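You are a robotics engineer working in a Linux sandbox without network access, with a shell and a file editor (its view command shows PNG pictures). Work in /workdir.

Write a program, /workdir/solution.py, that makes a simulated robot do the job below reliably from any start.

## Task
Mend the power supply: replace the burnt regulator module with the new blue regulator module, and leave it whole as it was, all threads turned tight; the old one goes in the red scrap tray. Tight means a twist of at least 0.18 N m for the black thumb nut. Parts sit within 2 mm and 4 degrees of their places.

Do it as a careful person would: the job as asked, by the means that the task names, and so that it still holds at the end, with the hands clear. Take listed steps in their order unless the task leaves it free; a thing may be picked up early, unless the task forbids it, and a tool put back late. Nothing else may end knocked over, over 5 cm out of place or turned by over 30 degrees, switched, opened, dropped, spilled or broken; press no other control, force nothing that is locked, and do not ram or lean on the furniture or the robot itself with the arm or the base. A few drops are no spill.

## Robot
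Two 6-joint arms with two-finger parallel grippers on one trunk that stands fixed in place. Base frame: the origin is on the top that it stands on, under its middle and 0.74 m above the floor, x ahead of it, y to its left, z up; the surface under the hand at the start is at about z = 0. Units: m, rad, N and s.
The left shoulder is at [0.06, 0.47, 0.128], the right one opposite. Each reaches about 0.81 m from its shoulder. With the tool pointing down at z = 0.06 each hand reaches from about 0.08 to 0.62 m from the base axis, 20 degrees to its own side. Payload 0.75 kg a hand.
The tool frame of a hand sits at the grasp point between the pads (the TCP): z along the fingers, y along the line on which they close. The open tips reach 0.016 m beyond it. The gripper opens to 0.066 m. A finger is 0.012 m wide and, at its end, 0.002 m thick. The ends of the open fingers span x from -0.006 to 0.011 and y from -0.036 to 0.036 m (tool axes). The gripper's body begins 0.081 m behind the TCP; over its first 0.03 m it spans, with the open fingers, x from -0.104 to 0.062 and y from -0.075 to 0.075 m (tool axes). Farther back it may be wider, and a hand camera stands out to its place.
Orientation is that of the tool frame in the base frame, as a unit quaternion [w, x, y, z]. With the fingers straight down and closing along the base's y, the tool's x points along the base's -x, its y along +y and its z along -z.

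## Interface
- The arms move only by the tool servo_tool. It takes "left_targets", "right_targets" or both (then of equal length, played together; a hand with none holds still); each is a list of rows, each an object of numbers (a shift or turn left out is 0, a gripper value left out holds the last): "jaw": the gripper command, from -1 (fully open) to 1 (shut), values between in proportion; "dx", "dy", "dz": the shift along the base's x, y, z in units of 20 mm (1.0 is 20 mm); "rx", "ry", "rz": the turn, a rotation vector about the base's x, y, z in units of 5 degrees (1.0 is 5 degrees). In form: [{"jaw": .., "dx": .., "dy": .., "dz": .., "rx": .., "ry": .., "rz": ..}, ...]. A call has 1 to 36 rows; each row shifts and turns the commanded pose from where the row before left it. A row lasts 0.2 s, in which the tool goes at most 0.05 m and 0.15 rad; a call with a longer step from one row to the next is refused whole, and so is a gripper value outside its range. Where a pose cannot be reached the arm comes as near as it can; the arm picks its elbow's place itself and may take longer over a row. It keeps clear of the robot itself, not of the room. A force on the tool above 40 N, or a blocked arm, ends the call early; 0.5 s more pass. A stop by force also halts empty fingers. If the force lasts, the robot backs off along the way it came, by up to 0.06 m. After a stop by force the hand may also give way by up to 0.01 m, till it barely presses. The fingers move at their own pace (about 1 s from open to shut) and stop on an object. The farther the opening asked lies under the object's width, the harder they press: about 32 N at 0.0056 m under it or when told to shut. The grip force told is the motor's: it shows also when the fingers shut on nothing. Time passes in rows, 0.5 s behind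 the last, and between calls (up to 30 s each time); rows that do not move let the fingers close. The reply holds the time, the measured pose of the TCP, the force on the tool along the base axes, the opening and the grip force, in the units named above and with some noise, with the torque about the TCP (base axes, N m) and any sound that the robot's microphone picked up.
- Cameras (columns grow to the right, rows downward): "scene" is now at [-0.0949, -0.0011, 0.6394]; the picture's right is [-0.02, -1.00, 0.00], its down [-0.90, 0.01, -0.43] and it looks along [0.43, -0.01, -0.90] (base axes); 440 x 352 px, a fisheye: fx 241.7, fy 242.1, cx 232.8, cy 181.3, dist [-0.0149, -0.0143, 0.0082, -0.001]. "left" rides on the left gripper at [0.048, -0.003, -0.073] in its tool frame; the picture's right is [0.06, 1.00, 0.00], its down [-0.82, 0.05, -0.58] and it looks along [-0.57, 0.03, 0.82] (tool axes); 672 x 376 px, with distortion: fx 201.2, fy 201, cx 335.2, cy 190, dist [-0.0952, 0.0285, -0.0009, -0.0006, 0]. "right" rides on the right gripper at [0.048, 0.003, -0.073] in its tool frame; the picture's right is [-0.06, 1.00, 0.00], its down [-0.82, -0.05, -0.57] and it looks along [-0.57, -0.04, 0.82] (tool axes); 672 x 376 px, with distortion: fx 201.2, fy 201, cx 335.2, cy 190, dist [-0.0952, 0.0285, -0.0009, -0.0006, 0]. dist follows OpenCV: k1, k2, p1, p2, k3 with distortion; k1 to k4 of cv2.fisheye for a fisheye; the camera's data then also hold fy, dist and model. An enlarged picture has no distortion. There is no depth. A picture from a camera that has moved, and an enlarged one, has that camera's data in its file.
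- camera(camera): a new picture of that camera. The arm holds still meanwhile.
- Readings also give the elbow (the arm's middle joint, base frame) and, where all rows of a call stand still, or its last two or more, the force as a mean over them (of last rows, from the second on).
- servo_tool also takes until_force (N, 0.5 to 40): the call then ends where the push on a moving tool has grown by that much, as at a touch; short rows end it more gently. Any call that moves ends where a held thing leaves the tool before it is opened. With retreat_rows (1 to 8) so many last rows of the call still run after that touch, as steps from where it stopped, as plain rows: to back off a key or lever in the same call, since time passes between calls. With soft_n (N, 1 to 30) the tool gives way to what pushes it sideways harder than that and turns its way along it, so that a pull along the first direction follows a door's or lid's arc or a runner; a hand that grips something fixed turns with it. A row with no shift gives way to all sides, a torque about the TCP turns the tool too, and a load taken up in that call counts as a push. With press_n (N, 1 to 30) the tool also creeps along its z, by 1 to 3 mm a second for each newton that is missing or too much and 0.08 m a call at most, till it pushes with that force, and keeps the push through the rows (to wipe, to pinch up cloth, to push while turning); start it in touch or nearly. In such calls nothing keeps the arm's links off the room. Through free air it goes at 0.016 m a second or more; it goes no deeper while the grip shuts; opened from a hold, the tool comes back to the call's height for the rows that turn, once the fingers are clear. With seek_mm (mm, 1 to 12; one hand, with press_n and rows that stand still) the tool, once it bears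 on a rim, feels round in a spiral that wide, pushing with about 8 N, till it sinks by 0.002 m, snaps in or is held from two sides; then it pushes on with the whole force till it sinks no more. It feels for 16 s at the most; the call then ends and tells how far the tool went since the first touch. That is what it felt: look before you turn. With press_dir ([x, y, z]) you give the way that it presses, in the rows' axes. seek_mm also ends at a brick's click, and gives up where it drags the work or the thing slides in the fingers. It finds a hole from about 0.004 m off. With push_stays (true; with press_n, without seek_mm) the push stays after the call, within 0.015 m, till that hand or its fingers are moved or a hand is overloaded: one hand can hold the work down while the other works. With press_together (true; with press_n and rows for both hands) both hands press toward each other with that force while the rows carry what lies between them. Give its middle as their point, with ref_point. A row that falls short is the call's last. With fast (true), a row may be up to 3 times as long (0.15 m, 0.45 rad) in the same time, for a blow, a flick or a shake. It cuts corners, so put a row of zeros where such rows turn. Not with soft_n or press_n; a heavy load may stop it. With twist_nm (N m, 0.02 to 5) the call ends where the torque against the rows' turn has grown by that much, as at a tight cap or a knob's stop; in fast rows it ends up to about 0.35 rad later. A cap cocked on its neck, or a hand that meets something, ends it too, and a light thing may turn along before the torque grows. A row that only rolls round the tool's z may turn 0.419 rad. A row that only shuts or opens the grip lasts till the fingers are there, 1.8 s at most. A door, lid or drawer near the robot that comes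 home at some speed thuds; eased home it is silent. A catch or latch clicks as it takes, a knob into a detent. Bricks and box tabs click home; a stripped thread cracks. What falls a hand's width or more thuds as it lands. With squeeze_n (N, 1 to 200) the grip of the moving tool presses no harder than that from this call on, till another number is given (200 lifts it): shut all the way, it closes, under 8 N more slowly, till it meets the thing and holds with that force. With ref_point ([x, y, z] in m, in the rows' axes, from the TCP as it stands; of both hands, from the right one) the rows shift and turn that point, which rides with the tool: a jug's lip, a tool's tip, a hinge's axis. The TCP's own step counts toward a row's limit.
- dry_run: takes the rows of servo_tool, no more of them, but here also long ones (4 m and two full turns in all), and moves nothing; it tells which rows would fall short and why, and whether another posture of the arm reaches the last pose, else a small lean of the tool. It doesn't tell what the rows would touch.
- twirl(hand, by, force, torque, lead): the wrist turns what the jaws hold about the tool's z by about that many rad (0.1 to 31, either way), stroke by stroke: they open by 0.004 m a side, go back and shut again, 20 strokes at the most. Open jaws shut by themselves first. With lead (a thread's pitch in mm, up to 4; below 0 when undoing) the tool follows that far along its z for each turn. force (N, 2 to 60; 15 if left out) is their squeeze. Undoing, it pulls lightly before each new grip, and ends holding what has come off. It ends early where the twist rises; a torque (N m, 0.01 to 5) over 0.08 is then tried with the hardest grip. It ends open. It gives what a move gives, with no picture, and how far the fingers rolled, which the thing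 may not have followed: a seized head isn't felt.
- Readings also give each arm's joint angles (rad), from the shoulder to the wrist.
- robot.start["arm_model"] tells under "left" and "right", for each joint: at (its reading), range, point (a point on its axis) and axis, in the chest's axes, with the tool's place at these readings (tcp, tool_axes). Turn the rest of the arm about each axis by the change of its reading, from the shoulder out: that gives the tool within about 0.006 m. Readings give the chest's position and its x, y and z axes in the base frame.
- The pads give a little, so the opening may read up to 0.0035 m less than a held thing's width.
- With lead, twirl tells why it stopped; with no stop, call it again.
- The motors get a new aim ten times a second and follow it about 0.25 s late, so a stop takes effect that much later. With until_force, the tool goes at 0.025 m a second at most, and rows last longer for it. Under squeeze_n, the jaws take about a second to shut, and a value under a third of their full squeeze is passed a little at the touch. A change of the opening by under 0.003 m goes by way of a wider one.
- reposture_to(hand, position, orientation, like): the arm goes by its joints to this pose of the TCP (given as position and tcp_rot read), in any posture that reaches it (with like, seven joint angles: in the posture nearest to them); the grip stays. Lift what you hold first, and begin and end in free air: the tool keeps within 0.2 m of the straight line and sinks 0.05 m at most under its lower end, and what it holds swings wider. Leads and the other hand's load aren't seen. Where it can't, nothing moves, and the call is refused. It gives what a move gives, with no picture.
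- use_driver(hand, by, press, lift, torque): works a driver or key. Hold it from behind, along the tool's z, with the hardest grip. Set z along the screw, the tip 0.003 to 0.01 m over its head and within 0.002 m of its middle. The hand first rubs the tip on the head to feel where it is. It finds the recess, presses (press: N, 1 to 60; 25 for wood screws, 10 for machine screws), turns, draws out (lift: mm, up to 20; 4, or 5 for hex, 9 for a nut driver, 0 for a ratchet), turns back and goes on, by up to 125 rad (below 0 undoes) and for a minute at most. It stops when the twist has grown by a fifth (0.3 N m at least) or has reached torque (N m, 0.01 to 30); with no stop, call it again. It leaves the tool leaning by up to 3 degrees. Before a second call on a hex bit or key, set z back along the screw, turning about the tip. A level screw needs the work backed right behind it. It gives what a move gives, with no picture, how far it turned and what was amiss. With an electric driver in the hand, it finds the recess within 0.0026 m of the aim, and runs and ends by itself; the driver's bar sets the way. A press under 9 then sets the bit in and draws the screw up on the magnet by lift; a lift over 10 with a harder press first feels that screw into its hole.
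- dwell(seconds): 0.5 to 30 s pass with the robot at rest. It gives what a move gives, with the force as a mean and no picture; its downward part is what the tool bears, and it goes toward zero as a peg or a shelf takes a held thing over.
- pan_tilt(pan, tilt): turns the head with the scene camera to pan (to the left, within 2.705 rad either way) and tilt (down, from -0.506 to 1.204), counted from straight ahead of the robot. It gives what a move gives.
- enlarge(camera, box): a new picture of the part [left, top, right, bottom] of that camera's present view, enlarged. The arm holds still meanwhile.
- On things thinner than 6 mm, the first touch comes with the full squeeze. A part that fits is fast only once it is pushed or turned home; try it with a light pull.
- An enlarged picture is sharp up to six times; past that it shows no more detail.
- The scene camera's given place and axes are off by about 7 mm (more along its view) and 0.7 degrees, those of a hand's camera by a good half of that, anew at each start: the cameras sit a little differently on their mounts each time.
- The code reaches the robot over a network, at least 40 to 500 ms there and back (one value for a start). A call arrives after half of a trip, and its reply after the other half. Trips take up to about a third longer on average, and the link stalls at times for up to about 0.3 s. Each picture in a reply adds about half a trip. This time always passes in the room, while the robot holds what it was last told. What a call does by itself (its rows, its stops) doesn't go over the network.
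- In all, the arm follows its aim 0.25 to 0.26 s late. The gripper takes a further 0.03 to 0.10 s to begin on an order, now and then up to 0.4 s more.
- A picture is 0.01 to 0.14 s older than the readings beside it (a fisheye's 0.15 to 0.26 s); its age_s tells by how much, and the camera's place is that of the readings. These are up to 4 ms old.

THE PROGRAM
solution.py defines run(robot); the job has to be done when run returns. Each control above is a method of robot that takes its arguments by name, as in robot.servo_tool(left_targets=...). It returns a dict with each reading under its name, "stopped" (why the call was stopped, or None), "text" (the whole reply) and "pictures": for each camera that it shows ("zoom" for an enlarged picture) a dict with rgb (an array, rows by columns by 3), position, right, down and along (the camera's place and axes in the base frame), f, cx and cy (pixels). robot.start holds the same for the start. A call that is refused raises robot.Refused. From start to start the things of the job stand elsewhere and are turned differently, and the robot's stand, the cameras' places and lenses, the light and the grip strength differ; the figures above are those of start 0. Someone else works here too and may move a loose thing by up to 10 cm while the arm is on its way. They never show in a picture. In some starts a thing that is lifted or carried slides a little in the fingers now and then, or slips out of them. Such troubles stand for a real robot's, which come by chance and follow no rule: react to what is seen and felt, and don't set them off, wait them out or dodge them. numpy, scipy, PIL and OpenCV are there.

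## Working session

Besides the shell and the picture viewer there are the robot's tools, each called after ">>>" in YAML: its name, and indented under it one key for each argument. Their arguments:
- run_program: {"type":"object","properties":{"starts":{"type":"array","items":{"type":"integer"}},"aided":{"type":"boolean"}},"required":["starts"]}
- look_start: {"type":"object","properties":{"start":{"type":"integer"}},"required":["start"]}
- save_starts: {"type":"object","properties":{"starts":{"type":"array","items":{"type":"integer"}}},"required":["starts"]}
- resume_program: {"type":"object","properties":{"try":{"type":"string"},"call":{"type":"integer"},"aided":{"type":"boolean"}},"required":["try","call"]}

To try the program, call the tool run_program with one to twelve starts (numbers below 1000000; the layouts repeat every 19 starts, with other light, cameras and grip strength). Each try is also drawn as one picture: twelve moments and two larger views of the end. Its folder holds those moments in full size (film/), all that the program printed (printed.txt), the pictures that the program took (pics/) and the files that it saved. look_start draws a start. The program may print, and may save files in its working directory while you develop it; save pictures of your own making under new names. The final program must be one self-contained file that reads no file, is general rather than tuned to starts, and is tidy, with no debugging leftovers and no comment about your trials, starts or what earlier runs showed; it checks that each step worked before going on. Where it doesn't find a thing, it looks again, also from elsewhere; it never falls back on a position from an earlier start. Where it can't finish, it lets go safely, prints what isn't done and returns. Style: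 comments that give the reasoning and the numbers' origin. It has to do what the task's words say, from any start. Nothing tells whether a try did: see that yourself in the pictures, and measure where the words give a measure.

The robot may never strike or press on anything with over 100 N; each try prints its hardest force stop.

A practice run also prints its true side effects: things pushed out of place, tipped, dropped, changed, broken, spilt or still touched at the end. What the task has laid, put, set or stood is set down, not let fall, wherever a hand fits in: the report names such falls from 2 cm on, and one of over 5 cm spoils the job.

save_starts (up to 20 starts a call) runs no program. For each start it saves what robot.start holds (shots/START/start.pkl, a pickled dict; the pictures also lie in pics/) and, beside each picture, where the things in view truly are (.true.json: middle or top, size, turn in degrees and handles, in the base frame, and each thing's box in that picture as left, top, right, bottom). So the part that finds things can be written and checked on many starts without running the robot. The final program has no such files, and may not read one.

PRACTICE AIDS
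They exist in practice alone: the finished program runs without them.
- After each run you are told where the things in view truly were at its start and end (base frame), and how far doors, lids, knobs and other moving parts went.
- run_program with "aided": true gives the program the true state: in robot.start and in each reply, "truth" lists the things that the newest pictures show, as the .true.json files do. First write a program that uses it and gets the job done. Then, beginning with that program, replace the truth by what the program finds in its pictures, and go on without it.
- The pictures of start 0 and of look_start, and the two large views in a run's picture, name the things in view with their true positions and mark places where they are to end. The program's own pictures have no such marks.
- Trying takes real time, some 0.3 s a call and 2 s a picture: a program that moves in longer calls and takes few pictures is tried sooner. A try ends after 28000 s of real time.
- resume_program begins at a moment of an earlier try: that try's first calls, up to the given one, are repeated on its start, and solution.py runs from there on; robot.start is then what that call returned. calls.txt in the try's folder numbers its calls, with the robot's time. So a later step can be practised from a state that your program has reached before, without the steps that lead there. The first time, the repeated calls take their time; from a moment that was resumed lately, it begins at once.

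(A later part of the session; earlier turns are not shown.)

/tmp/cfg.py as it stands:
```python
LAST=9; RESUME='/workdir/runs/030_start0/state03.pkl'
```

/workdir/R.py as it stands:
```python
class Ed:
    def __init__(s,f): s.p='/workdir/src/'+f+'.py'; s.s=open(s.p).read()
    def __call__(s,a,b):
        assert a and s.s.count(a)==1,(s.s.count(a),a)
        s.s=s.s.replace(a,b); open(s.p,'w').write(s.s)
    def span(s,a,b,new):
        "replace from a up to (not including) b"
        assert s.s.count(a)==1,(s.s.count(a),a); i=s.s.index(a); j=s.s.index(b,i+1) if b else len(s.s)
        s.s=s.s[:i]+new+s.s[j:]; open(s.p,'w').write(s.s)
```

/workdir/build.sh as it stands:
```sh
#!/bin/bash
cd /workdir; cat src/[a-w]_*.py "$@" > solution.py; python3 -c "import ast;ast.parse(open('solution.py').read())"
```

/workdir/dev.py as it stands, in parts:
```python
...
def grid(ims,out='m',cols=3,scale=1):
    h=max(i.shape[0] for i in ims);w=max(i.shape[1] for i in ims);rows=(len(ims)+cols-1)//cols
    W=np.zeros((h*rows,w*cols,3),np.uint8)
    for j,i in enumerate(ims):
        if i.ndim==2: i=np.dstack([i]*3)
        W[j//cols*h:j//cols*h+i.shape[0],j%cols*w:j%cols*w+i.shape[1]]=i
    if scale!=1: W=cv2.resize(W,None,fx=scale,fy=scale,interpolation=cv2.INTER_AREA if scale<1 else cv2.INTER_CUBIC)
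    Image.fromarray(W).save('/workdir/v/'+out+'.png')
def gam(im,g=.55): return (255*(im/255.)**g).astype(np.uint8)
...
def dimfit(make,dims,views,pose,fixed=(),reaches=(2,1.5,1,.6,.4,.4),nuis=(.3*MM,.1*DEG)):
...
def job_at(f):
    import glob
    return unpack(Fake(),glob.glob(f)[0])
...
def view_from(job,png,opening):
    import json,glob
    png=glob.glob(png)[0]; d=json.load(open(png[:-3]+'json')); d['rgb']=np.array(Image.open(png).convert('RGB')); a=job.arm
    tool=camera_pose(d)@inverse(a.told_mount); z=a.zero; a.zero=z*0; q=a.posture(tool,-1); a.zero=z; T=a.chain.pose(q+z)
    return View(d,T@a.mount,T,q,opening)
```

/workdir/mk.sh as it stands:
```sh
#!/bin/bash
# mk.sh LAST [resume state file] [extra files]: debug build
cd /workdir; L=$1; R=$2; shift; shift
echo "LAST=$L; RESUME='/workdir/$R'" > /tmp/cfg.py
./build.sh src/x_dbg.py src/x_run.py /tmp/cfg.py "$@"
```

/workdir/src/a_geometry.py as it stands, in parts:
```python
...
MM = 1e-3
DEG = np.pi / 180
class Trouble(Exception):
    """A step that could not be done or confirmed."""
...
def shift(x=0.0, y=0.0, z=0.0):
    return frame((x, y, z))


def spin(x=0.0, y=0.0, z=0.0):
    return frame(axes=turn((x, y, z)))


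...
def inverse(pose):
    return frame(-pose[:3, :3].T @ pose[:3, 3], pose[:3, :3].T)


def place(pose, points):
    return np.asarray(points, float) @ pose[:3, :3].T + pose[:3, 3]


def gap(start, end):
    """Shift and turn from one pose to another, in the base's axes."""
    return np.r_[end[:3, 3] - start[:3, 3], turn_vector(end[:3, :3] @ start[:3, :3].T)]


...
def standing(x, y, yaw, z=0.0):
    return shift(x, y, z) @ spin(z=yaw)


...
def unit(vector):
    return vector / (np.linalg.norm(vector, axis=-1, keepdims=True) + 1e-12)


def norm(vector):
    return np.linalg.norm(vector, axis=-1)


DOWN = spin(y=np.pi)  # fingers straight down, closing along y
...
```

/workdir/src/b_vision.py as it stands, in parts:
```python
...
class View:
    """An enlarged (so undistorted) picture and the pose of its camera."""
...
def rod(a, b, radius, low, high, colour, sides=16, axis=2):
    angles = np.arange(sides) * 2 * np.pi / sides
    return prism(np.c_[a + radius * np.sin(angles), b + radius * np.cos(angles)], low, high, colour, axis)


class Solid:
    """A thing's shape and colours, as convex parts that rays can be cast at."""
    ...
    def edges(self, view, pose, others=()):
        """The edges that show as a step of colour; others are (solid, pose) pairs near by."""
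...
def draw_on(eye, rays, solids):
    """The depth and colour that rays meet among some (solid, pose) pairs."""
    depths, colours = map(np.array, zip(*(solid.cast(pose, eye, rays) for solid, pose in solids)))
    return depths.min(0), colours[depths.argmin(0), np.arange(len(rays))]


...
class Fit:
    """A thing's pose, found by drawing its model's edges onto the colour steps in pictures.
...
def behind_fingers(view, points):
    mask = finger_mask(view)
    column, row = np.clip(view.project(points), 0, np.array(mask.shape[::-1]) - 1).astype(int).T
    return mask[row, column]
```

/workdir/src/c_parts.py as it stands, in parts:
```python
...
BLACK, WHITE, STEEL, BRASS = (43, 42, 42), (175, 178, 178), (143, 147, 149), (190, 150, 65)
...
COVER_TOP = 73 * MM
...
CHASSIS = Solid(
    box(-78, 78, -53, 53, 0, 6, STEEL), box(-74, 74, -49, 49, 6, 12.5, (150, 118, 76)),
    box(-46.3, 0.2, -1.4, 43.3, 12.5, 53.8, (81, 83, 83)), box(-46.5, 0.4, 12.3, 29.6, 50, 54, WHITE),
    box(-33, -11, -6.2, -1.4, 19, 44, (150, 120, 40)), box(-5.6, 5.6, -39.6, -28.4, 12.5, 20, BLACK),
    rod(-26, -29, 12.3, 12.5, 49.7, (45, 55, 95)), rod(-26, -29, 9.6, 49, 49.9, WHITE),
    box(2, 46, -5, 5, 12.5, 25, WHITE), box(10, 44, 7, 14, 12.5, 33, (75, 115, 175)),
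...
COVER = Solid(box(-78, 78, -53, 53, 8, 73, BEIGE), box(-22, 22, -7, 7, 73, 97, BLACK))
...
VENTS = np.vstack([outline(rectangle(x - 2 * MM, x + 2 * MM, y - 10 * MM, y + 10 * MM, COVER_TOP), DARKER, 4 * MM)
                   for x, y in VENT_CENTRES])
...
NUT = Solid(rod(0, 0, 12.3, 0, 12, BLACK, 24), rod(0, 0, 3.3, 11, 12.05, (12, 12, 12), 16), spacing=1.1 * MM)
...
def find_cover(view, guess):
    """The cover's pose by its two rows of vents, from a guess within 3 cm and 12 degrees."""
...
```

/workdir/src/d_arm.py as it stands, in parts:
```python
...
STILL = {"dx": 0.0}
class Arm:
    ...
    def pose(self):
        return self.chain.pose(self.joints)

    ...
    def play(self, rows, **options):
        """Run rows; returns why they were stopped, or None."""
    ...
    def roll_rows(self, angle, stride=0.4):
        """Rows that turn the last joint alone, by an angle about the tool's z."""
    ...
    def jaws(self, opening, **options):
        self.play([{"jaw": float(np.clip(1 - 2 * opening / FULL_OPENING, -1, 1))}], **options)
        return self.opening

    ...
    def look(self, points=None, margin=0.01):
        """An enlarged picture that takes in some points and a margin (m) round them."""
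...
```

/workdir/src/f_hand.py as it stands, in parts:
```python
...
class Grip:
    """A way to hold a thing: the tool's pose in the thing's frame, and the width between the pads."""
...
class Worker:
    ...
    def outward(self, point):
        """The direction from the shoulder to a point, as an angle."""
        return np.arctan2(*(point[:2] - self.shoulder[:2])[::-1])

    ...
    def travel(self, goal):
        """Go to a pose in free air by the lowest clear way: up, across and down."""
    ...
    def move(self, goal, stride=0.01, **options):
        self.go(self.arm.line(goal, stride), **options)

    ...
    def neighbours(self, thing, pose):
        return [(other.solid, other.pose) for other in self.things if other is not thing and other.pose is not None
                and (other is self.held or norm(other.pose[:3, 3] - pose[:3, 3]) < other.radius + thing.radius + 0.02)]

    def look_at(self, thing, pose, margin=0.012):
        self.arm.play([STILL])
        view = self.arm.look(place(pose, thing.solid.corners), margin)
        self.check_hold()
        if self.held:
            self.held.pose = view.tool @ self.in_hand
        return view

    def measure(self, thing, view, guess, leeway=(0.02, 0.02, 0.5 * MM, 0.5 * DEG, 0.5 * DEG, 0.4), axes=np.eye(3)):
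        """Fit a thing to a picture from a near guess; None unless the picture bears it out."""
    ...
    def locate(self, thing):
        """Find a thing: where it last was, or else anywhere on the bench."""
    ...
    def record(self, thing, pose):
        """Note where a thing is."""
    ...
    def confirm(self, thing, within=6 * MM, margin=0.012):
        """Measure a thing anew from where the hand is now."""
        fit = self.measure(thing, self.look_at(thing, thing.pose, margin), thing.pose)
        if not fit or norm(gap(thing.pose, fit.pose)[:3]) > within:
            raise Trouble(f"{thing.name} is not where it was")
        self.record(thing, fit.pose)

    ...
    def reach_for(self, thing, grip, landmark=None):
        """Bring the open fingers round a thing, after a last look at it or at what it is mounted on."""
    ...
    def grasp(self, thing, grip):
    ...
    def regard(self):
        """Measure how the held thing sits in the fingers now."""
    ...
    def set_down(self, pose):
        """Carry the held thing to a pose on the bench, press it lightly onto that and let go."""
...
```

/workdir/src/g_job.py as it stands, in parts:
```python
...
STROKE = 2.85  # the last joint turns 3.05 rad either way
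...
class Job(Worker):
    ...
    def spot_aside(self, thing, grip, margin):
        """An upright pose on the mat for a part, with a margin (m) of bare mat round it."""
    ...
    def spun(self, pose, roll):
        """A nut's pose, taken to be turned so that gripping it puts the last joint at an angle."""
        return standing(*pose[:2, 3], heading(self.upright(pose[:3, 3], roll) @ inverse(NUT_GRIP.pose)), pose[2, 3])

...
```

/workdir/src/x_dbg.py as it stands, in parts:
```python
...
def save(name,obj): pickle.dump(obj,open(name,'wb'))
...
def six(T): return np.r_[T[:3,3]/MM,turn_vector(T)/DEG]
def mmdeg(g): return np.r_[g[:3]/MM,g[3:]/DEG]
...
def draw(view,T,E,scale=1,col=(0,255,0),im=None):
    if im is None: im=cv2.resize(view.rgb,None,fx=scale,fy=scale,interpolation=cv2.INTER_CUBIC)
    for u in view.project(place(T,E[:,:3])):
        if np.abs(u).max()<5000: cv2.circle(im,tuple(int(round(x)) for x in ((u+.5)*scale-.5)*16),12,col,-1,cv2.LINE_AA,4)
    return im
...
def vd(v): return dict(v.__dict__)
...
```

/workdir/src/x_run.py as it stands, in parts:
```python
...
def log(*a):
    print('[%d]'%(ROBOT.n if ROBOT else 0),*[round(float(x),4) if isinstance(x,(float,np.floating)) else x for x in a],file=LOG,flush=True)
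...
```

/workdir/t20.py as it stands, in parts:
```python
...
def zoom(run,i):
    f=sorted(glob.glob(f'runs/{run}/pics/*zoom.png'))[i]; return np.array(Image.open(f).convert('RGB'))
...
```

View /workdir/v/m.png

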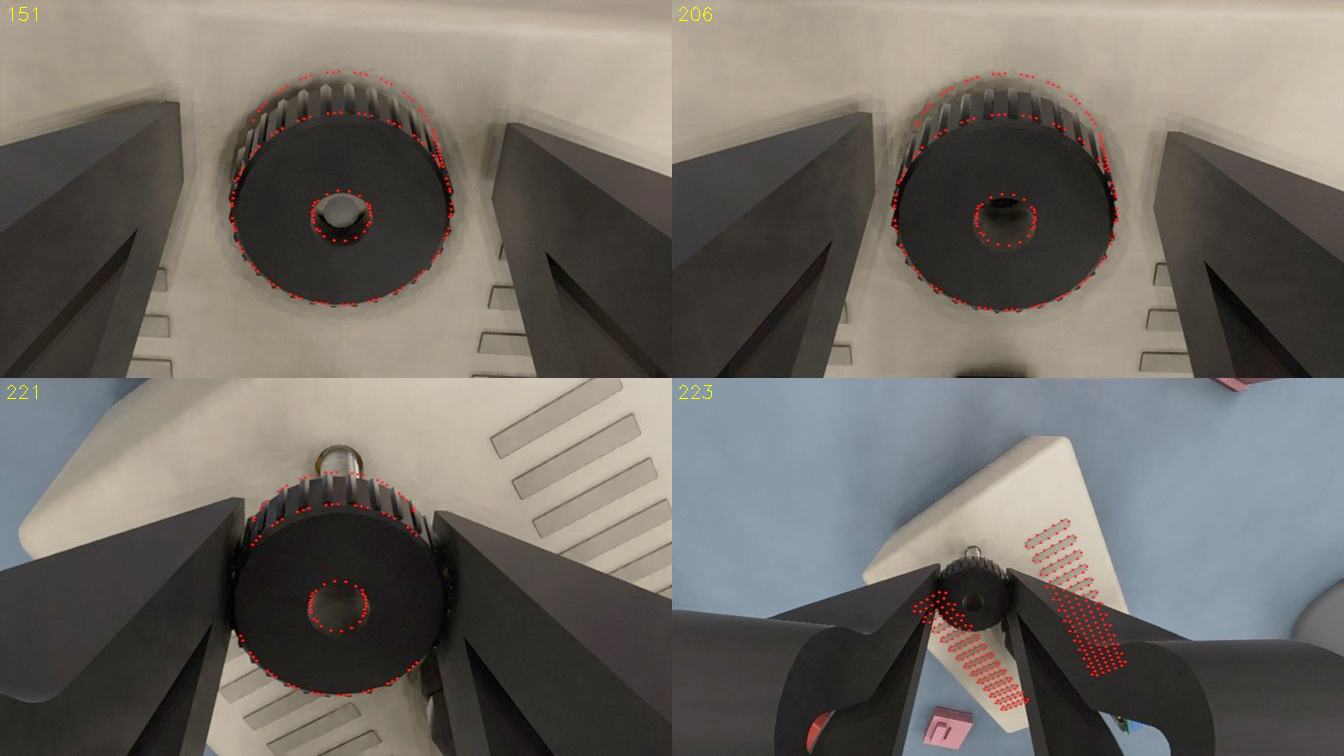

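```bash
cd /workdir && ./L 031 139 | head -50; cat > src/x_e21.py <<'E'
def undo_nut(self, nut):
    arm = self.arm
    self.locate(self.cover)
    V=[]
    c=place(nut.pose,(0,0,0.006))
    for lean,yaw,d in ((-0.2,0,0.03),(-0.6,0,0.03),(-0.6,1.2,0.03),(-0.6,-1.2,0.03),(0.3,0,0.04),(0.5,0.8,0.04),(0,0,.04),(-0.9,0,0.04)):
        p=standing(*c[:2],self.outward(c)+yaw,c[2])@spin(y=lean)@DOWN@shift(-0.01,0,-0.03-d)
        try: self.travel(p)
        except Trouble as e: log(e); continue
        arm.play([STILL]); V.append(vd(arm.look(place(nut.pose,NUT.corners),0.005)))
        self.confirm(self.cover); V[-1]['cover']=self.cover.pose
    save('nutviews.pkl',dict(V=V,nut=nut.pose,mount=nut.mount))
    raise Trouble('end')
Job.undo_nut=undo_nut
E
./mk.sh 9 runs/030_start0/state03.pkl src/x_e21.py
```

```text
[139] ===== 3 undo the first nut 0 cpu 0.4864
[139] travel 0 0 13 18
[142] fit cover (312, 312, [ 0.11, 0.07, -0.16, 0.05, -0.09, -0.48]))
[142] truth the cover [300.01 72.78 52.24] off [ 8.01 7.78 -0.76] yaw -42.0
[142] truth the cover [300.01 72.78 52.24] off [ 8.01 7.78 -0.76] yaw -42.0
[143] travel 0 0 39 10
[147] fit cover (191, 191, [-0.43, 0.66, -0.84, -0.12, 0.16, -0.05]))
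[147] truth the cover [299.72 73.55 51.4 ] off [ 7.72 8.55 -1.6 ] yaw -42.0
[152] at [ 1.2 -0.14 0.3 0.12 0.09 0.09]
[152] start [ 1.2 -0.14 0.3 ] dq [0. 0. 0. 0. 0.] c-q [ -0.91 -3.22 4.66 6.3 -12.84 -1.47] [-0.1 -1.5 2.5]
[153] free - [-0.91 -1.37 -2.14] dq [ 3.24 -0.91 9.88 4.14 -11.3 ] c-q [-4.15 -2.3 -5.22 2.15 -1.54 8.51] [-2.9 2.9 -1. ]
[154] wait [-0.82 -1.26 -2.25] dq [ 2.73 0.4 7.94 4.75 -8.96] c-q [-3.64 -3.62 -3.27 1.54 -3.88 3.4 ] [-2.7 3.7 0.5]
[155] free + [ 1.44 1.92 -2.13] dq [-3.96 -1.16 10.28 3.64 -4.52] c-q [ 3.05 -2.05 -5.62 2.65 -8.32 -11.68] [-3.2 3.8 -0.2]
[156] wait [ 1.34 1.83 -2.24] dq [-4.16 0.51 7.74 4.84 -1.8 ] c-q [ 3.25 -3.73 -3.08 1.46 -11.04 -5.11] [-2.5 4.4 0.9]
[157] free - [ 2.04 -1.22 -2.16] dq [ -1.65 0.41 7.61 4.14 -16.22] c-q [ 0.74 -3.63 -2.95 2.15 3.38 16.35] [ 3.3 -5.5 6.5]
[158] wait [ 1.95 -1.23 -2.23] dq [ -0.75 0.57 7.58 2.17 -16.02] c-q [-0.16 -3.78 -2.91 4.13 3.18 7.92] [ 2.4 -3.4 5.1]
[159] free + [ 1.75 1.71 -2.19] dq [-3.15 -0.21 8.81 0.78 -4.64] c-q [ 2.24 -3.01 -4.15 5.52 -8.2 -17.4 ] [-3.3 4.4 -0.1]
[160] wait [ 1.75 1.61 -2.2 ] dq [-3.06 0.38 7.78 0.83 -3.89] c-q [ 2.15 -3.6 -3.11 5.47 -8.94 -8.64] [-3.1 5.9 0.8]
[162] shut [-0.12 0.06 -2.22] dq [ 0.97 0.44 7.75 2.45 -5.18] c-q [ -1.88 -18.66 -3.09 3.84 -7.66 -6.04] [-0.1 -0.9 -0.1]
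[163] undo [ 0.25 0.49 -1.47] dq [-1.6 -3.87 12.81 6.8 -9.75] c-q [ 0.69 -14.35 -8.14 -0.51 -3.09 12.11] [0.1 0.7 1.2]
[164] open [ 0.35 0.68 -1.45] dq [-1.21 -4.12 13.15 4.78 -9.62] c-q [ 0.3 -14.1 -8.49 1.52 -3.22 0.19] [ 1.8 -2.7 0.7]
[165] back [ 0.74 1.4 -2.44] dq [ -2.44 -3.26 14.98 4.06 -10.19] c-q [ 1.53 -14.96 -10.32 2.24 -2.65 -17.28] [ 0.1 -0.1 0.1]
[167] fit a thumb nut 103 0.73 0.79 [-1.13 0.36 -0.57 -0. 0. 0. ]
[167] -0.5723 [-1.13 0.36 -0.57]
[167] looked [ 0.21 1.9 -2.2 ] dq [ -2.4 -8.4 23.22 4.82 -15.91] c-q [ 1.49 -9.81 -18.55 1.47 3.07 -5.7 ] [-1.4 2.2 -0.7]
[169] shut [-0.63 0.56 -2.02] dq [ 1.1 -4.78 16.25 2.92 -11.25] c-q [ -2.01 -13.43 -11.59 3.38 -1.59 -5.76] [ 1.1 -1.5 0.3]
[170] undo [ 1.14 2.72 -1.13] dq [-4.45 -5.46 14.43 4.29 -4.59] c-q [ 3.55 -12.76 -9.77 2.01 -8.25 11.57] [-1.8 4.7 0.8]
[171] open [ 1.43 1.51 -1.25] dq [-3.83 -4.49 13.13 4.79 -9.03] c-q [ 2.92 -13.72 -8.46 1.5 -3.8 2.78] [ 2.1 -2.7 2.2]
[172] back [ 1.16 1.29 -0.42] dq [-2.52 -4.46 10.29 2.82 -5.75] c-q [ 1.62 -13.75 -5.63 3.48 -7.09 -13.32] [ 3.3 -3.6 0.7]
[174] fit a thumb nut 104 0.7 0.79 [ 0.59 1.82 1.05 -0. 0. -0. ]
[174] 0.4808 [-0.54 2.19 0.48]
[174] looked [ 0.67 1.68 -0.59] dq [ -3.1 -9.2 19.14 5.33 -12.86] c-q [ 2.19 -9.02 -14.48 0.97 0.02 -4.83] [ 2.2 -4.6 1.2]
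[176] shut [ 0.95 1.38 -0.91] dq [-1.88 -5.99 14.6 1.72 -9.86] c-q [ 0.97 -12.23 -9.94 4.57 -2.98 -5.01] [ 3.6 -3.5 4.1]
[177] undo [ 1.15 1.51 -0.15] dq [-3.63 -4.29 9.09 5.48 -3.3 ] c-q [ 2.73 -13.93 -4.43 0.82 -9.54 3.53] [ 2.2 -2.4 4.9]
[178] open [ 1.34 1.39 -0.14] dq [-3.29 -6.69 13.22 4.06 -8.97] c-q [ 2.38 -11.53 -8.56 2.23 -3.87 -0.75] [ 0.7 -1.3 0.2]
[179] back [ 1.05 0.99 -0.25] dq [-2.66 -4.76 10.22 4.44 -6.56] c-q [ 1.75 -13.46 -5.55 1.85 -6.28 -12.92] [-0.6 2.7 -0.9]
[181] fit a thumb nut 109 0.74 0.81 [ 0.04 -0.16 1.29 -0. 0. -0. ]
[181] 1.774 [-0.5 2.03 1.77]
[181] looked [ 0.35 1.45 -0.16] dq [ -2.62 -11.02 20.9 6.07 -14.79] c-q [ 1.71 -7.2 -16.24 0.22 1.95 -7. ] [-1.1 2.4 -1.1]
[183] shut [ 1.55 0.98 -0.22] dq [ -2.56 -5.94 12.19 2.12 -10.18] c-q [ 1.65 -12.28 -7.52 4.17 -2.66 -2.45] [ 3.9 -4. 3.7]
[184] undo [ 1.76 -0.03 0.38] dq [ -1.7 -5.61 9.61 2.13 -11.82] c-q [ 0.79 -12.61 -4.95 4.16 -1.02 8.57] [ 3.2 -3.1 3.5]
[185] open [ 1.55 -0.02 0.34] dq [ -2.32 -5.44 9.43 4.61 -11. ] c-q [ 1.41 -12.78 -4.76 1.69 -1.84 -3.26] [-1. 0.1 -0.2]
[186] back [0.78 1.17 0.4 ] dq [-1.15 -4.67 7.88 1.12 -2.19] c-q [ 0.24 -13.55 -3.21 5.18 -10.65 -19.62] [ 2. -1.4 1. ]
[188] fit a thumb nut 108 0.72 0.8 [-0.84 0.56 -0.44 0.01 0. -0. ]
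[188] 1.326 [-1.33 2.58 1.33]
[188] looked [0.14 1.7 0.2 ] dq [ -1.81 -11.36 20.25 4.13 -12.29] c-q [ 0.9 -6.86 -15.59 2.17 -0.55 -11.06] [1.1 0.2 0.9]
[188] Traceback (most recent call last):
 File "solution.py", line 1770, in run
 try: PERFORM(job,step)
 ~~~~~~~^^^^^^^^^^
```

>>> resume_program:
  try: "030_start0"
  call: 139
  aided: true

```text
start 0: the program ran to its end; ended at 257 s after 18 calls; force stops 0; side effects: none; picture: runs/032_start0/film.png
truly, at the start (base frame, m): power supply chassis middle [0.314, 0.06, 0.042], turned -56.0 degrees; power supply cover middle [0.314, 0.06, 0.053], turned -56.0 degrees; blue regulator module middle [0.395, 0.209, 0.01], turned -114.0 degrees; black thumb nut middle [0.282, 0.109, 0.079], turned -56.0 degrees; black thumb nut middle [0.346, 0.012, 0.079], turned -56.0 degrees; red scrap tray top [0.43, 0.325, 0.004], turned -47.0 degrees; serial card middle [0.298, -0.127, 0.044], turned -90.0 degrees; video card middle [0.266, -0.127, 0.044], turned -90.0 degrees; processor card middle [0.33, -0.127, 0.044], turned -90.0 degrees; memory card middle [0.234, -0.127, 0.044], turned -90.0 degrees; sound card middle [0.362, -0.127, 0.044], turned -90.0 degrees; program card middle [0.394, -0.127, 0.044], turned -90.0 degrees; pink card holder middle [0.315, -0.127, 0.018], turned -90.0 degrees; spacer sleeve middle [0.452, -0.077, 0.046], turned 90.0 degrees; red scrap tray middle [0.43, 0.325, 0.014], turned 133.0 degrees; spacer sleeve middle [0.452, -0.123, 0.046], turned 90.0 degrees
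truly, at the end (base frame, m): power supply chassis middle [0.292, 0.065, 0.042], turned -42.0 degrees; power supply cover middle [0.292, 0.065, 0.053], turned -42.0 degrees; blue regulator module middle [0.135, 0.153, 0.018], turned 43.0 degrees; black thumb nut middle [0.249, 0.103, 0.079], turned -42.0 degrees; black thumb nut middle [0.336, 0.026, 0.079], turned -42.0 degrees; red scrap tray top [0.43, 0.325, 0.004], turned -47.0 degrees; serial card middle [0.298, -0.127, 0.044], turned -90.0 degrees; processor card middle [0.33, -0.127, 0.044], turned -90.0 degrees; video card middle [0.266, -0.127, 0.044], turned -90.0 degrees; sound card middle [0.362, -0.127, 0.044], turned -90.0 degrees; memory card middle [0.234, -0.127, 0.044], turned -90.0 degrees; program card middle [0.394, -0.127, 0.044], turned -90.0 degrees; pink card holder middle [0.315, -0.127, 0.018], turned -90.0 degrees; spacer sleeve middle [0.452, -0.077, 0.046], turned 90.0 degrees; spacer sleeve middle [0.452, -0.123, 0.046], turned 90.0 degrees; pink peg holder middle [0.452, -0.127, 0.013], turned -90.0 degrees
FAILED 3 undo the first nut 157 Trouble('the cover is not where it was')
```

```bash
cd /workdir && ./L 032 139 | head -30; ./F 032 148 150 155 157; ls runs/032_start0
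```

```text
[139] ===== 3 undo the first nut 0 cpu 0.3867
[139] travel 0 0 13 18
[142] fit cover (312, 312, [-0.17, 0.01, -0.11, -0.05, 0.02, -0.53]))
[142] truth the cover [299.83 72.81 52.29] off [ 7.83 7.81 -0.71] yaw -42.0
[142] travel 0 0 12 18
[147] fit cover (157, 157, [ 0.64, 0.11, -0.37, 0.03, -0.33, 0.04]))
[147] truth the cover [300.16 72.88 51.92] off [ 8.16 7.88 -1.08] yaw -42.0
[147] travel 0 0 11 7
[152] fit cover (164, 164, [-0.44, 0.33, 0.59, 0.25, 0.1 , 0.09]))
[152] truth the cover [299.82 72.98 52.51] off [ 7.82 7.98 -0.49] yaw -42.0
[152] travel 0.15 0 19 2
[157] fit cover None
[157] Traceback (most recent call last):
 File "solution.py", line 1770, in run
 try: PERFORM(job,step)
 ~~~~~~~^^^^^^^^^^
 File "solution.py", line 1774, in <lambda>
 PERFORM=lambda job,step: step()
 ~~~~^^
 File "solution.py", line 1686, in <lambda>
 ("undo the first nut", lambda: self.undo_nut(self.nuts[0])),
 ~~~~~~~~~~~~~^^^^^^^^^^^^^^
 File "solution.py", line 1786, in undo_nut
 self.confirm(self.cover); V[-1]['cover']=self.cover.pose
 ~~~~~~~~~~~~^^^^^^^^^^^^
 File "solution.py", line 1212, in confirm
 raise Trouble(f"{thing.name} is not where it was")
<run_path>.Trouble: the cover is not where it was

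calls.txt
f0142_0.jpg
f0147_0.jpg
f0152_0.jpg
f0157_0.jpg
film
film.png
log.txt
pics
printed.txt
solution.py
state03.pkl
v0142.pkl
v0147.pkl
v0152.pkl
v0157.pklTraceback (most recent call last):
  File "<stdin>", line 5, in <module>
    fp = builtins.open(filename, "rb")
FileNotFoundError: [Errno 2] No such file or directory: 'runs/032_start0/f0148_0.jpg'
```

```bash
cd /workdir && ls runs/032_start0/pics; python3 - <<'E'
from dev import *
import glob
fs=sorted(glob.glob('runs/032_start0/pics/*zoom.png'))
print(fs)
ims=[gam(np.array(Image.open(f).convert('RGB')),.5) for f in fs[1:]]
ims[-1]=np.array(Image.open('runs/032_start0/f0157_0.jpg'))
grid(ims,cols=2)
E
```

```text
172_zoom.json
172_zoom.png
175_zoom.json
175_zoom.png
178_zoom.json
178_zoom.png
180_zoom.json
180_zoom.png
184_zoom.json
184_zoom.png
186_zoom.json
186_zoom.png
189_zoom.json
189_zoom.png
191_zoom.json
191_zoom.png
['runs/032_start0/pics/172_zoom.png', 'runs/032_start0/pics/175_zoom.png', 'runs/032_start0/pics/178_zoom.png', 'runs/032_start0/pics/180_zoom.png', 'runs/032_start0/pics/184_zoom.png', 'runs/032_start0/pics/186_zoom.png', 'runs/032_start0/pics/189_zoom.png', 'runs/032_start0/pics/191_zoom.png']
```

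View /workdir/v/m.png

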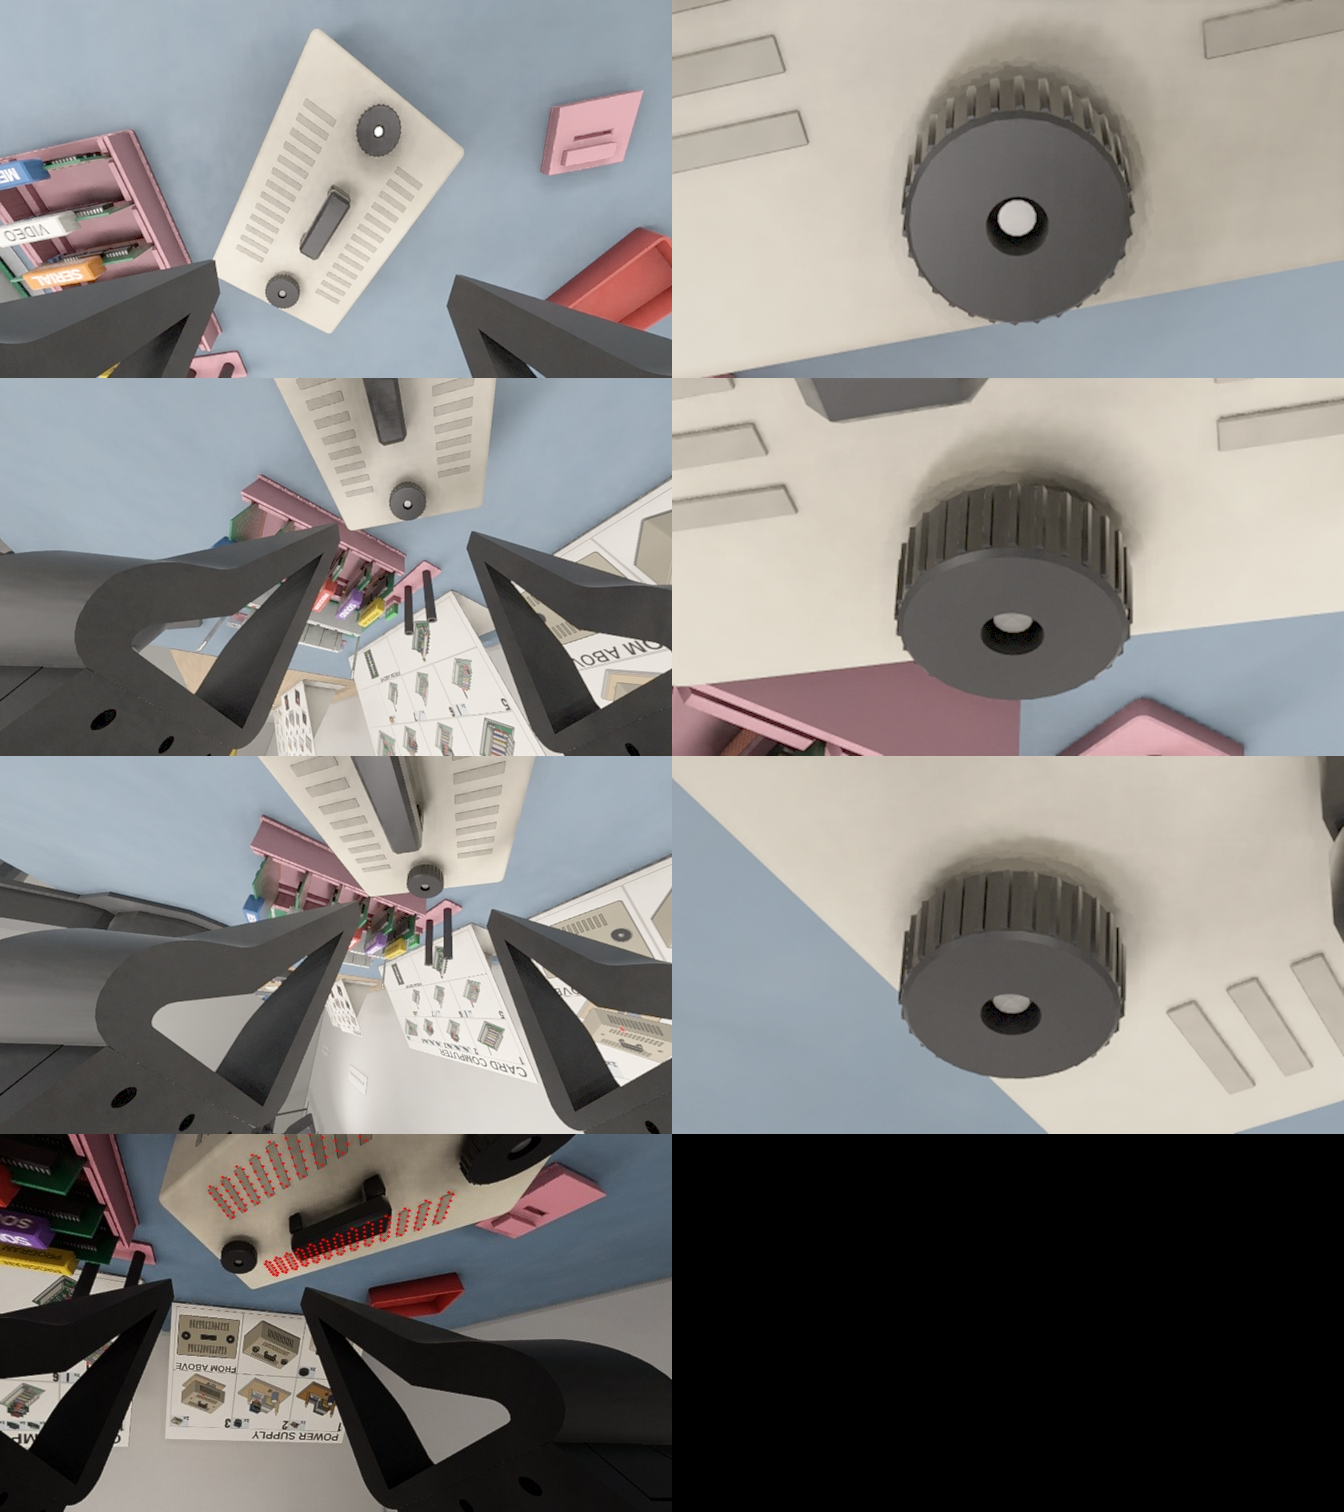

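```bash
cd /workdir && cat > t28.py <<'E'
from dev import *
job=job_at('runs/030_start0/state03.pkl')
V=[view_from(job,'runs/032_start0/pics/%d_zoom.png'%n,0.066) for n in (178,184,189)]
C=[view_from(job,'runs/032_start0/pics/%d_zoom.png'%n,0.066) for n in (180,186)]
cov=[find_cover(v,job.cover.pose) for v in C]
for c in cov: print(c and six(c.pose))
T=cov[0].pose@shift(58*MM,0,73*MM)
def make(r,z0,z1,rh,rt,zt): return Solid(rod(0,0,r,z0,z1,BLACK,48),rod(0,0,rt,z1-1,zt,(80,80,80),48),rod(0,0,rh,zt-1,zt+.05,(12,12,12),24),spacing=1.1*MM)
d,P,Ps=dimfit(make,dict(r=12.3,z0=0,z1=10.5,rh=3.3,rt=11.5,zt=12),V,T,fixed=('zt',),reaches=(2,1.5,1,.6,.4,.4),nuis=(.5*MM,.1*DEG))
print(six(inverse(T)@P))
S=make(**d)
grid([draw(View.__new__(View) and v,p,S.edges(v,p),scale=1,col=(255,0,0),im=gam(v.rgb,.5)) for v,p in zip(V,Ps)],cols=2)
E
python3 t28.py
```

```text
[300.25  72.86  -0.58   0.01  -0.1  -41.05]
[299.81  73.19   0.01   0.21   0.09 -40.96]
235 496 [344.29  34.82  73.63   0.29  -2.31 -41.14]
r=12.4, z0=-0.8, z1=10.3, rh=3.3, rt=11.5
[ 0.3   0.29  1.12  1.02 -1.93 -0.1 ]
```

View /workdir/v/m.png

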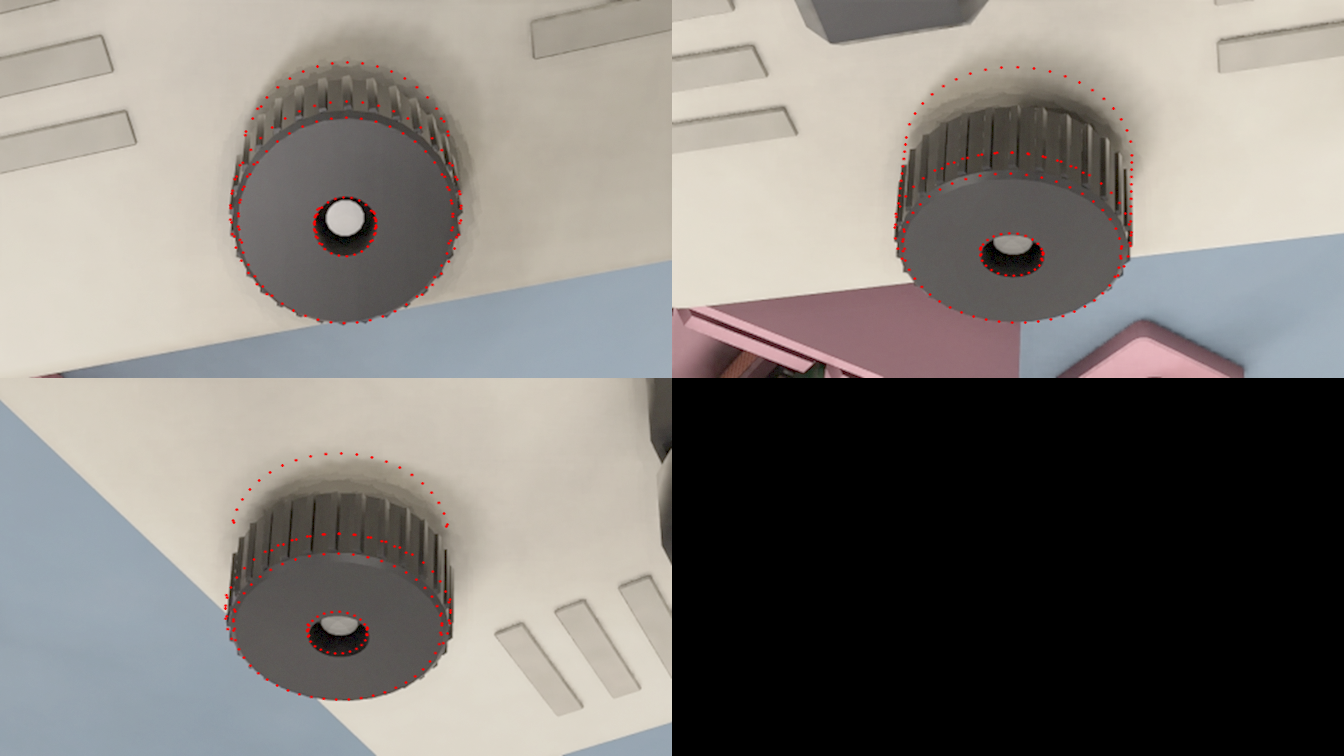

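```bash
cd /workdir && sed -i 's/dict(r=12.3,z0=0,z1=10.5,rh=3.3,rt=11.5,zt=12)/dict(r=12.3,z0=5,z1=12.4,rh=3.3,rt=11.5,zt=13)/; s/reaches=(2,1.5,1,.6,.4,.4)/reaches=(1,.8,.6,.4,.4,.3)/' t28.py && python3 t28.py
```

```text
[300.25  72.86  -0.58   0.01  -0.1  -41.05]
[299.81  73.19   0.01   0.21   0.09 -40.96]
364 573 [343.8   34.95  73.02  -0.13  -0.35 -38.8 ]
r=12.3, z0=5.0, z1=12.2, rh=3.3, rt=11.4
[-0.15  0.07  0.51 -0.04 -0.27  2.24]
```

View /workdir/v/m.png

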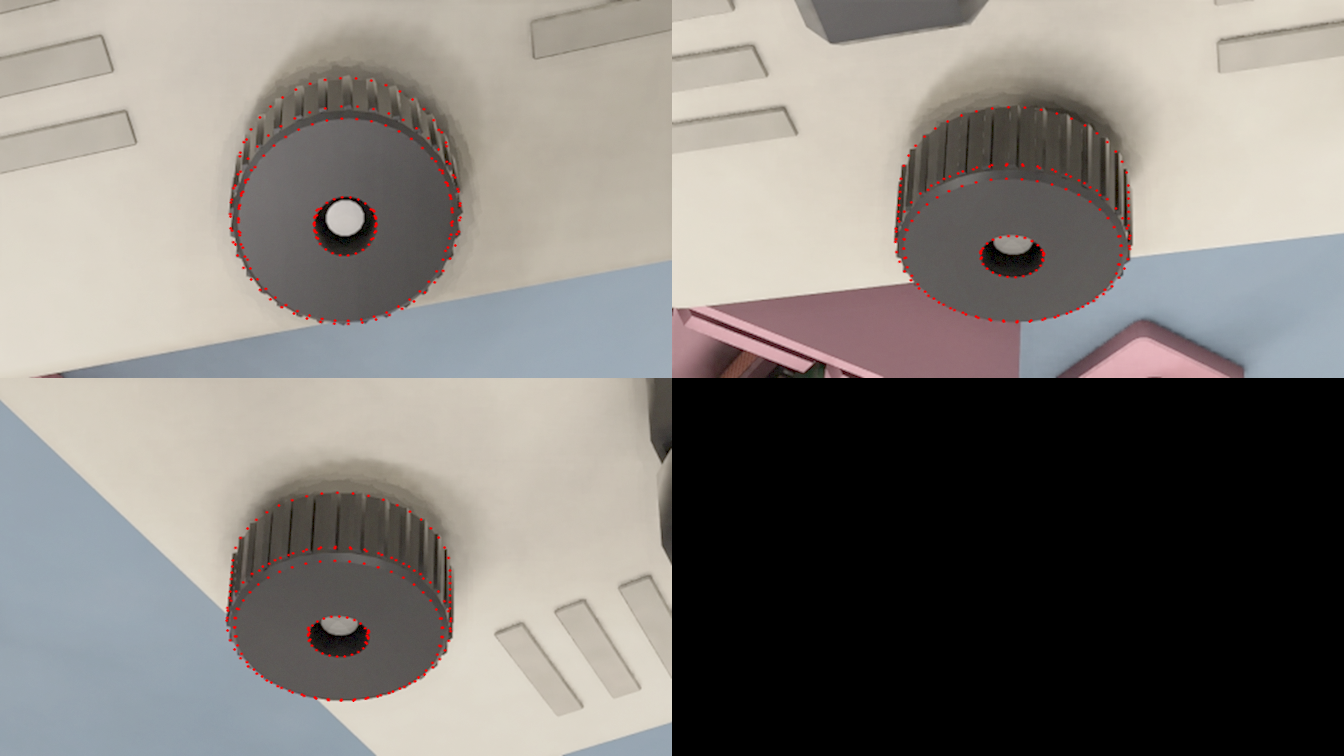

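```bash
cd /workdir
python3 - <<'E'
from R import Ed
r=Ed('c_parts')
r.span('NUT_HEIGHT = 12','TRAY_FLOOR','''NUT = Solid(rod(0, 0, 6, 0, 5, BLACK, 12), rod(0, 0, 12.3, 5, 12.2, BLACK, 36),
            [rod(0, 0, 12.3, 12.2, 13, BLACK, 36)[0], *rod(0, 0, 11.4, 12.2, 13, BLACK, 36)[1:]],  # the chamfer
            rod(0, 0, 3.3, 12, 13.05, (12, 12, 12), 16), spacing=2 * MM)
''')
r.span('def cover_edges','def find_cover','''def vent_edges(view, pose, others):
    """The outlines of the vents that neither the handle, the fingers nor other parts hide."""
    points = place(pose, VENTS[:, :3])
    depth, _ = draw_on(view.eye, unit(points - view.eye), [(COVER, pose), *others])
    return VENTS[(depth > norm(points - view.eye) - MM) & ~behind_fingers(view, points)]


''')
r('def find_cover(view, guess):','def find_cover(view, guess, others=()):')
r('''        fits = [Fit([view], start, cover_edges, np.array(reaches) * MM) for start in starts]
''','''        fits = [Fit([view], start, lambda view, pose: vent_edges(view, pose, others), np.array(reaches) * MM)
                for start in starts]
''')
r=Ed('f_hand')
r('''        if thing.solid is COVER:
            fit = find_cover(view, guess)
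''','''        others = self.neighbours(thing, guess)
        if thing.solid is COVER:
            fit = find_cover(view, guess, [pair for pair in others if pair[0] is not CHASSIS])
''')
r('''        others = self.neighbours(thing, guess)
        fit = Fit([view], guess, lambda''','''        fit = Fit([view], guess, lambda''')
r=Ed('g_job')
r('''# The nut lies on the tool's axis, the fingertips 3 mm above its underside.
NUT_GRIP = Grip((0, 0, 9.5),''','''# The nut lies on the tool's axis, the fingertips 4 mm above its underside.
NUT_GRIP = Grip((0, 0, 10.5),''')
r.span('    def gauge_nut','    def lift_cover','''    def reach_for_nut(self, nut, roll):
        self.locate(self.cover)
        nut.mount = inverse(self.cover.pose) @ self.spun(nut.pose, roll)
        self.record(self.cover, self.cover.pose)
        self.reach_for(nut, NUT_GRIP, self.cover)

    def regrip_nut(self, nut, roll):
        """Grip a nut on its stud anew, with the last joint at an angle; returns its height over the cover."""
        arm, self.held = self.arm, None
        arm.jaws(NUT_GRIP.opening - 3 * MM)
        arm.play(arm.roll_rows(roll - arm.reading[5] * arm.roll_sign))
        fit = self.measure(nut, self.look_at(nut, nut.pose, 8 * MM), nut.pose, (0.01, 0.01, 0.005, 0.005, 0.005, 0.001))
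        if not fit:
            raise Trouble("a thumb nut is not where it was")
        nut.pose = self.spun(fit.pose, roll)
        goal, rise = nut.pose @ NUT_GRIP.pose, place(inverse(self.cover.pose), nut.pose[:3, 3])[2] - COVER_TOP
        nut.mount[2, 3] = COVER_TOP + rise
        log('nut', rise / MM, mmdeg(gap(goal, arm.pose)))  #D
        if norm(gap(goal, arm.pose)[:3]) > 3 * MM:  # the soft arm wanders by 2 mm as it rolls, which does no harm
            self.move(goal, 0.003, free=False)
        self.grasp(nut, NUT_GRIP)
        return rise

    def undo_nut(self, nut):
        arm = self.arm
        self.reach_for_nut(nut, STROKE)
        for stroke in range(14):
            rise = self.regrip_nut(nut, STROKE)
            arm.play(arm.roll_rows(-2 * STROKE))
            if stroke >= 8 and rise > THREAD - 1.5 * MM:
                break
        self.move(shift(z=0.025) @ arm.pose, 0.005, free=False)
        fit = self.measure(self.cover, self.look_at(self.cover, self.cover.pose), self.cover.pose)
        if not fit or norm(gap(self.cover.pose, fit.pose)[3:5]) > 2.5 * DEG:
            raise Trouble("a thumb nut is still on its stud")
        nut.mount = None
        self.record(self.cover, fit.pose)
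        self.regard()
        self.set_down(self.spun(self.spot_aside(nut, NUT_GRIP, 0.035), 0))
        self.locate(nut)

''')
r('''STROKE = 2.85  # the last joint turns 3.05 rad either way
''','''STROKE = 2.85  # the last joint turns 3.05 rad either way
THREAD = 6.6 * MM  # how far a nut rises till it is free: eight strokes of 0.83 mm
''')
E
./mk.sh 9 runs/030_start0/state03.pkl
```

```text
(no output)
```

>>> resume_program:
  try: "030_start0"
  call: 139
  aided: true

```text
start 0: the program ran to its end; ended at 713 s after 277 calls; force stops 0; side effects: none; picture: runs/033_start0/film.png
truly, at the start (base frame, m): power supply chassis middle [0.314, 0.06, 0.042], turned -56.0 degrees; power supply cover middle [0.314, 0.06, 0.053], turned -56.0 degrees; blue regulator module middle [0.395, 0.209, 0.01], turned -114.0 degrees; black thumb nut middle [0.282, 0.109, 0.079], turned -56.0 degrees; black thumb nut middle [0.346, 0.012, 0.079], turned -56.0 degrees; red scrap tray top [0.43, 0.325, 0.004], turned -47.0 degrees; serial card middle [0.298, -0.127, 0.044], turned -90.0 degrees; video card middle [0.266, -0.127, 0.044], turned -90.0 degrees; processor card middle [0.33, -0.127, 0.044], turned -90.0 degrees; memory card middle [0.234, -0.127, 0.044], turned -90.0 degrees; sound card middle [0.362, -0.127, 0.044], turned -90.0 degrees; program card middle [0.394, -0.127, 0.044], turned -90.0 degrees; pink card holder middle [0.315, -0.127, 0.018], turned -90.0 degrees; spacer sleeve middle [0.452, -0.077, 0.046], turned 90.0 degrees; red scrap tray middle [0.43, 0.325, 0.014], turned 133.0 degrees; spacer sleeve middle [0.452, -0.123, 0.046], turned 90.0 degrees
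truly, at the end (base frame, m): power supply chassis middle [0.29, 0.069, 0.042], turned -41.0 degrees; power supply cover middle [0.475, 0.168, 0.044], turned -71.0 degrees; blue regulator module middle [0.135, 0.153, 0.018], turned 43.0 degrees; black thumb nut middle [0.133, 0.072, 0.007], turned 25.0 degrees; black thumb nut middle [0.376, 0.189, 0.007], turned -140.0 degrees; burnt regulator module middle [0.422, 0.328, 0.022], turned 65.0 degrees; red scrap tray top [0.43, 0.325, 0.004], turned -47.0 degrees; red scrap tray middle [0.43, 0.325, 0.014], turned 133.0 degrees; pink module holder middle [0.285, 0.266, 0.011], turned -90.0 degrees; holding bar middle [0.34, -0.422, 0.018], turned -90.0 degrees; pink bar rest middle [0.34, -0.422, 0.007], turned -90.0 degrees; power supply leaflet middle [0.654, 0.173, 0.133], turned -83.0 degrees; video card middle [0.266, -0.127, 0.044], turned -90.0 degrees; serial card middle [0.298, -0.127, 0.044], turned -90.0 degrees; memory card middle [0.234, -0.127, 0.044], turned -90.0 degrees; processor card middle [0.33, -0.127, 0.044], turned -90.0 degrees
FAILED 7 scrap the burnt module 416 Trouble('no clear way for the hand')
```

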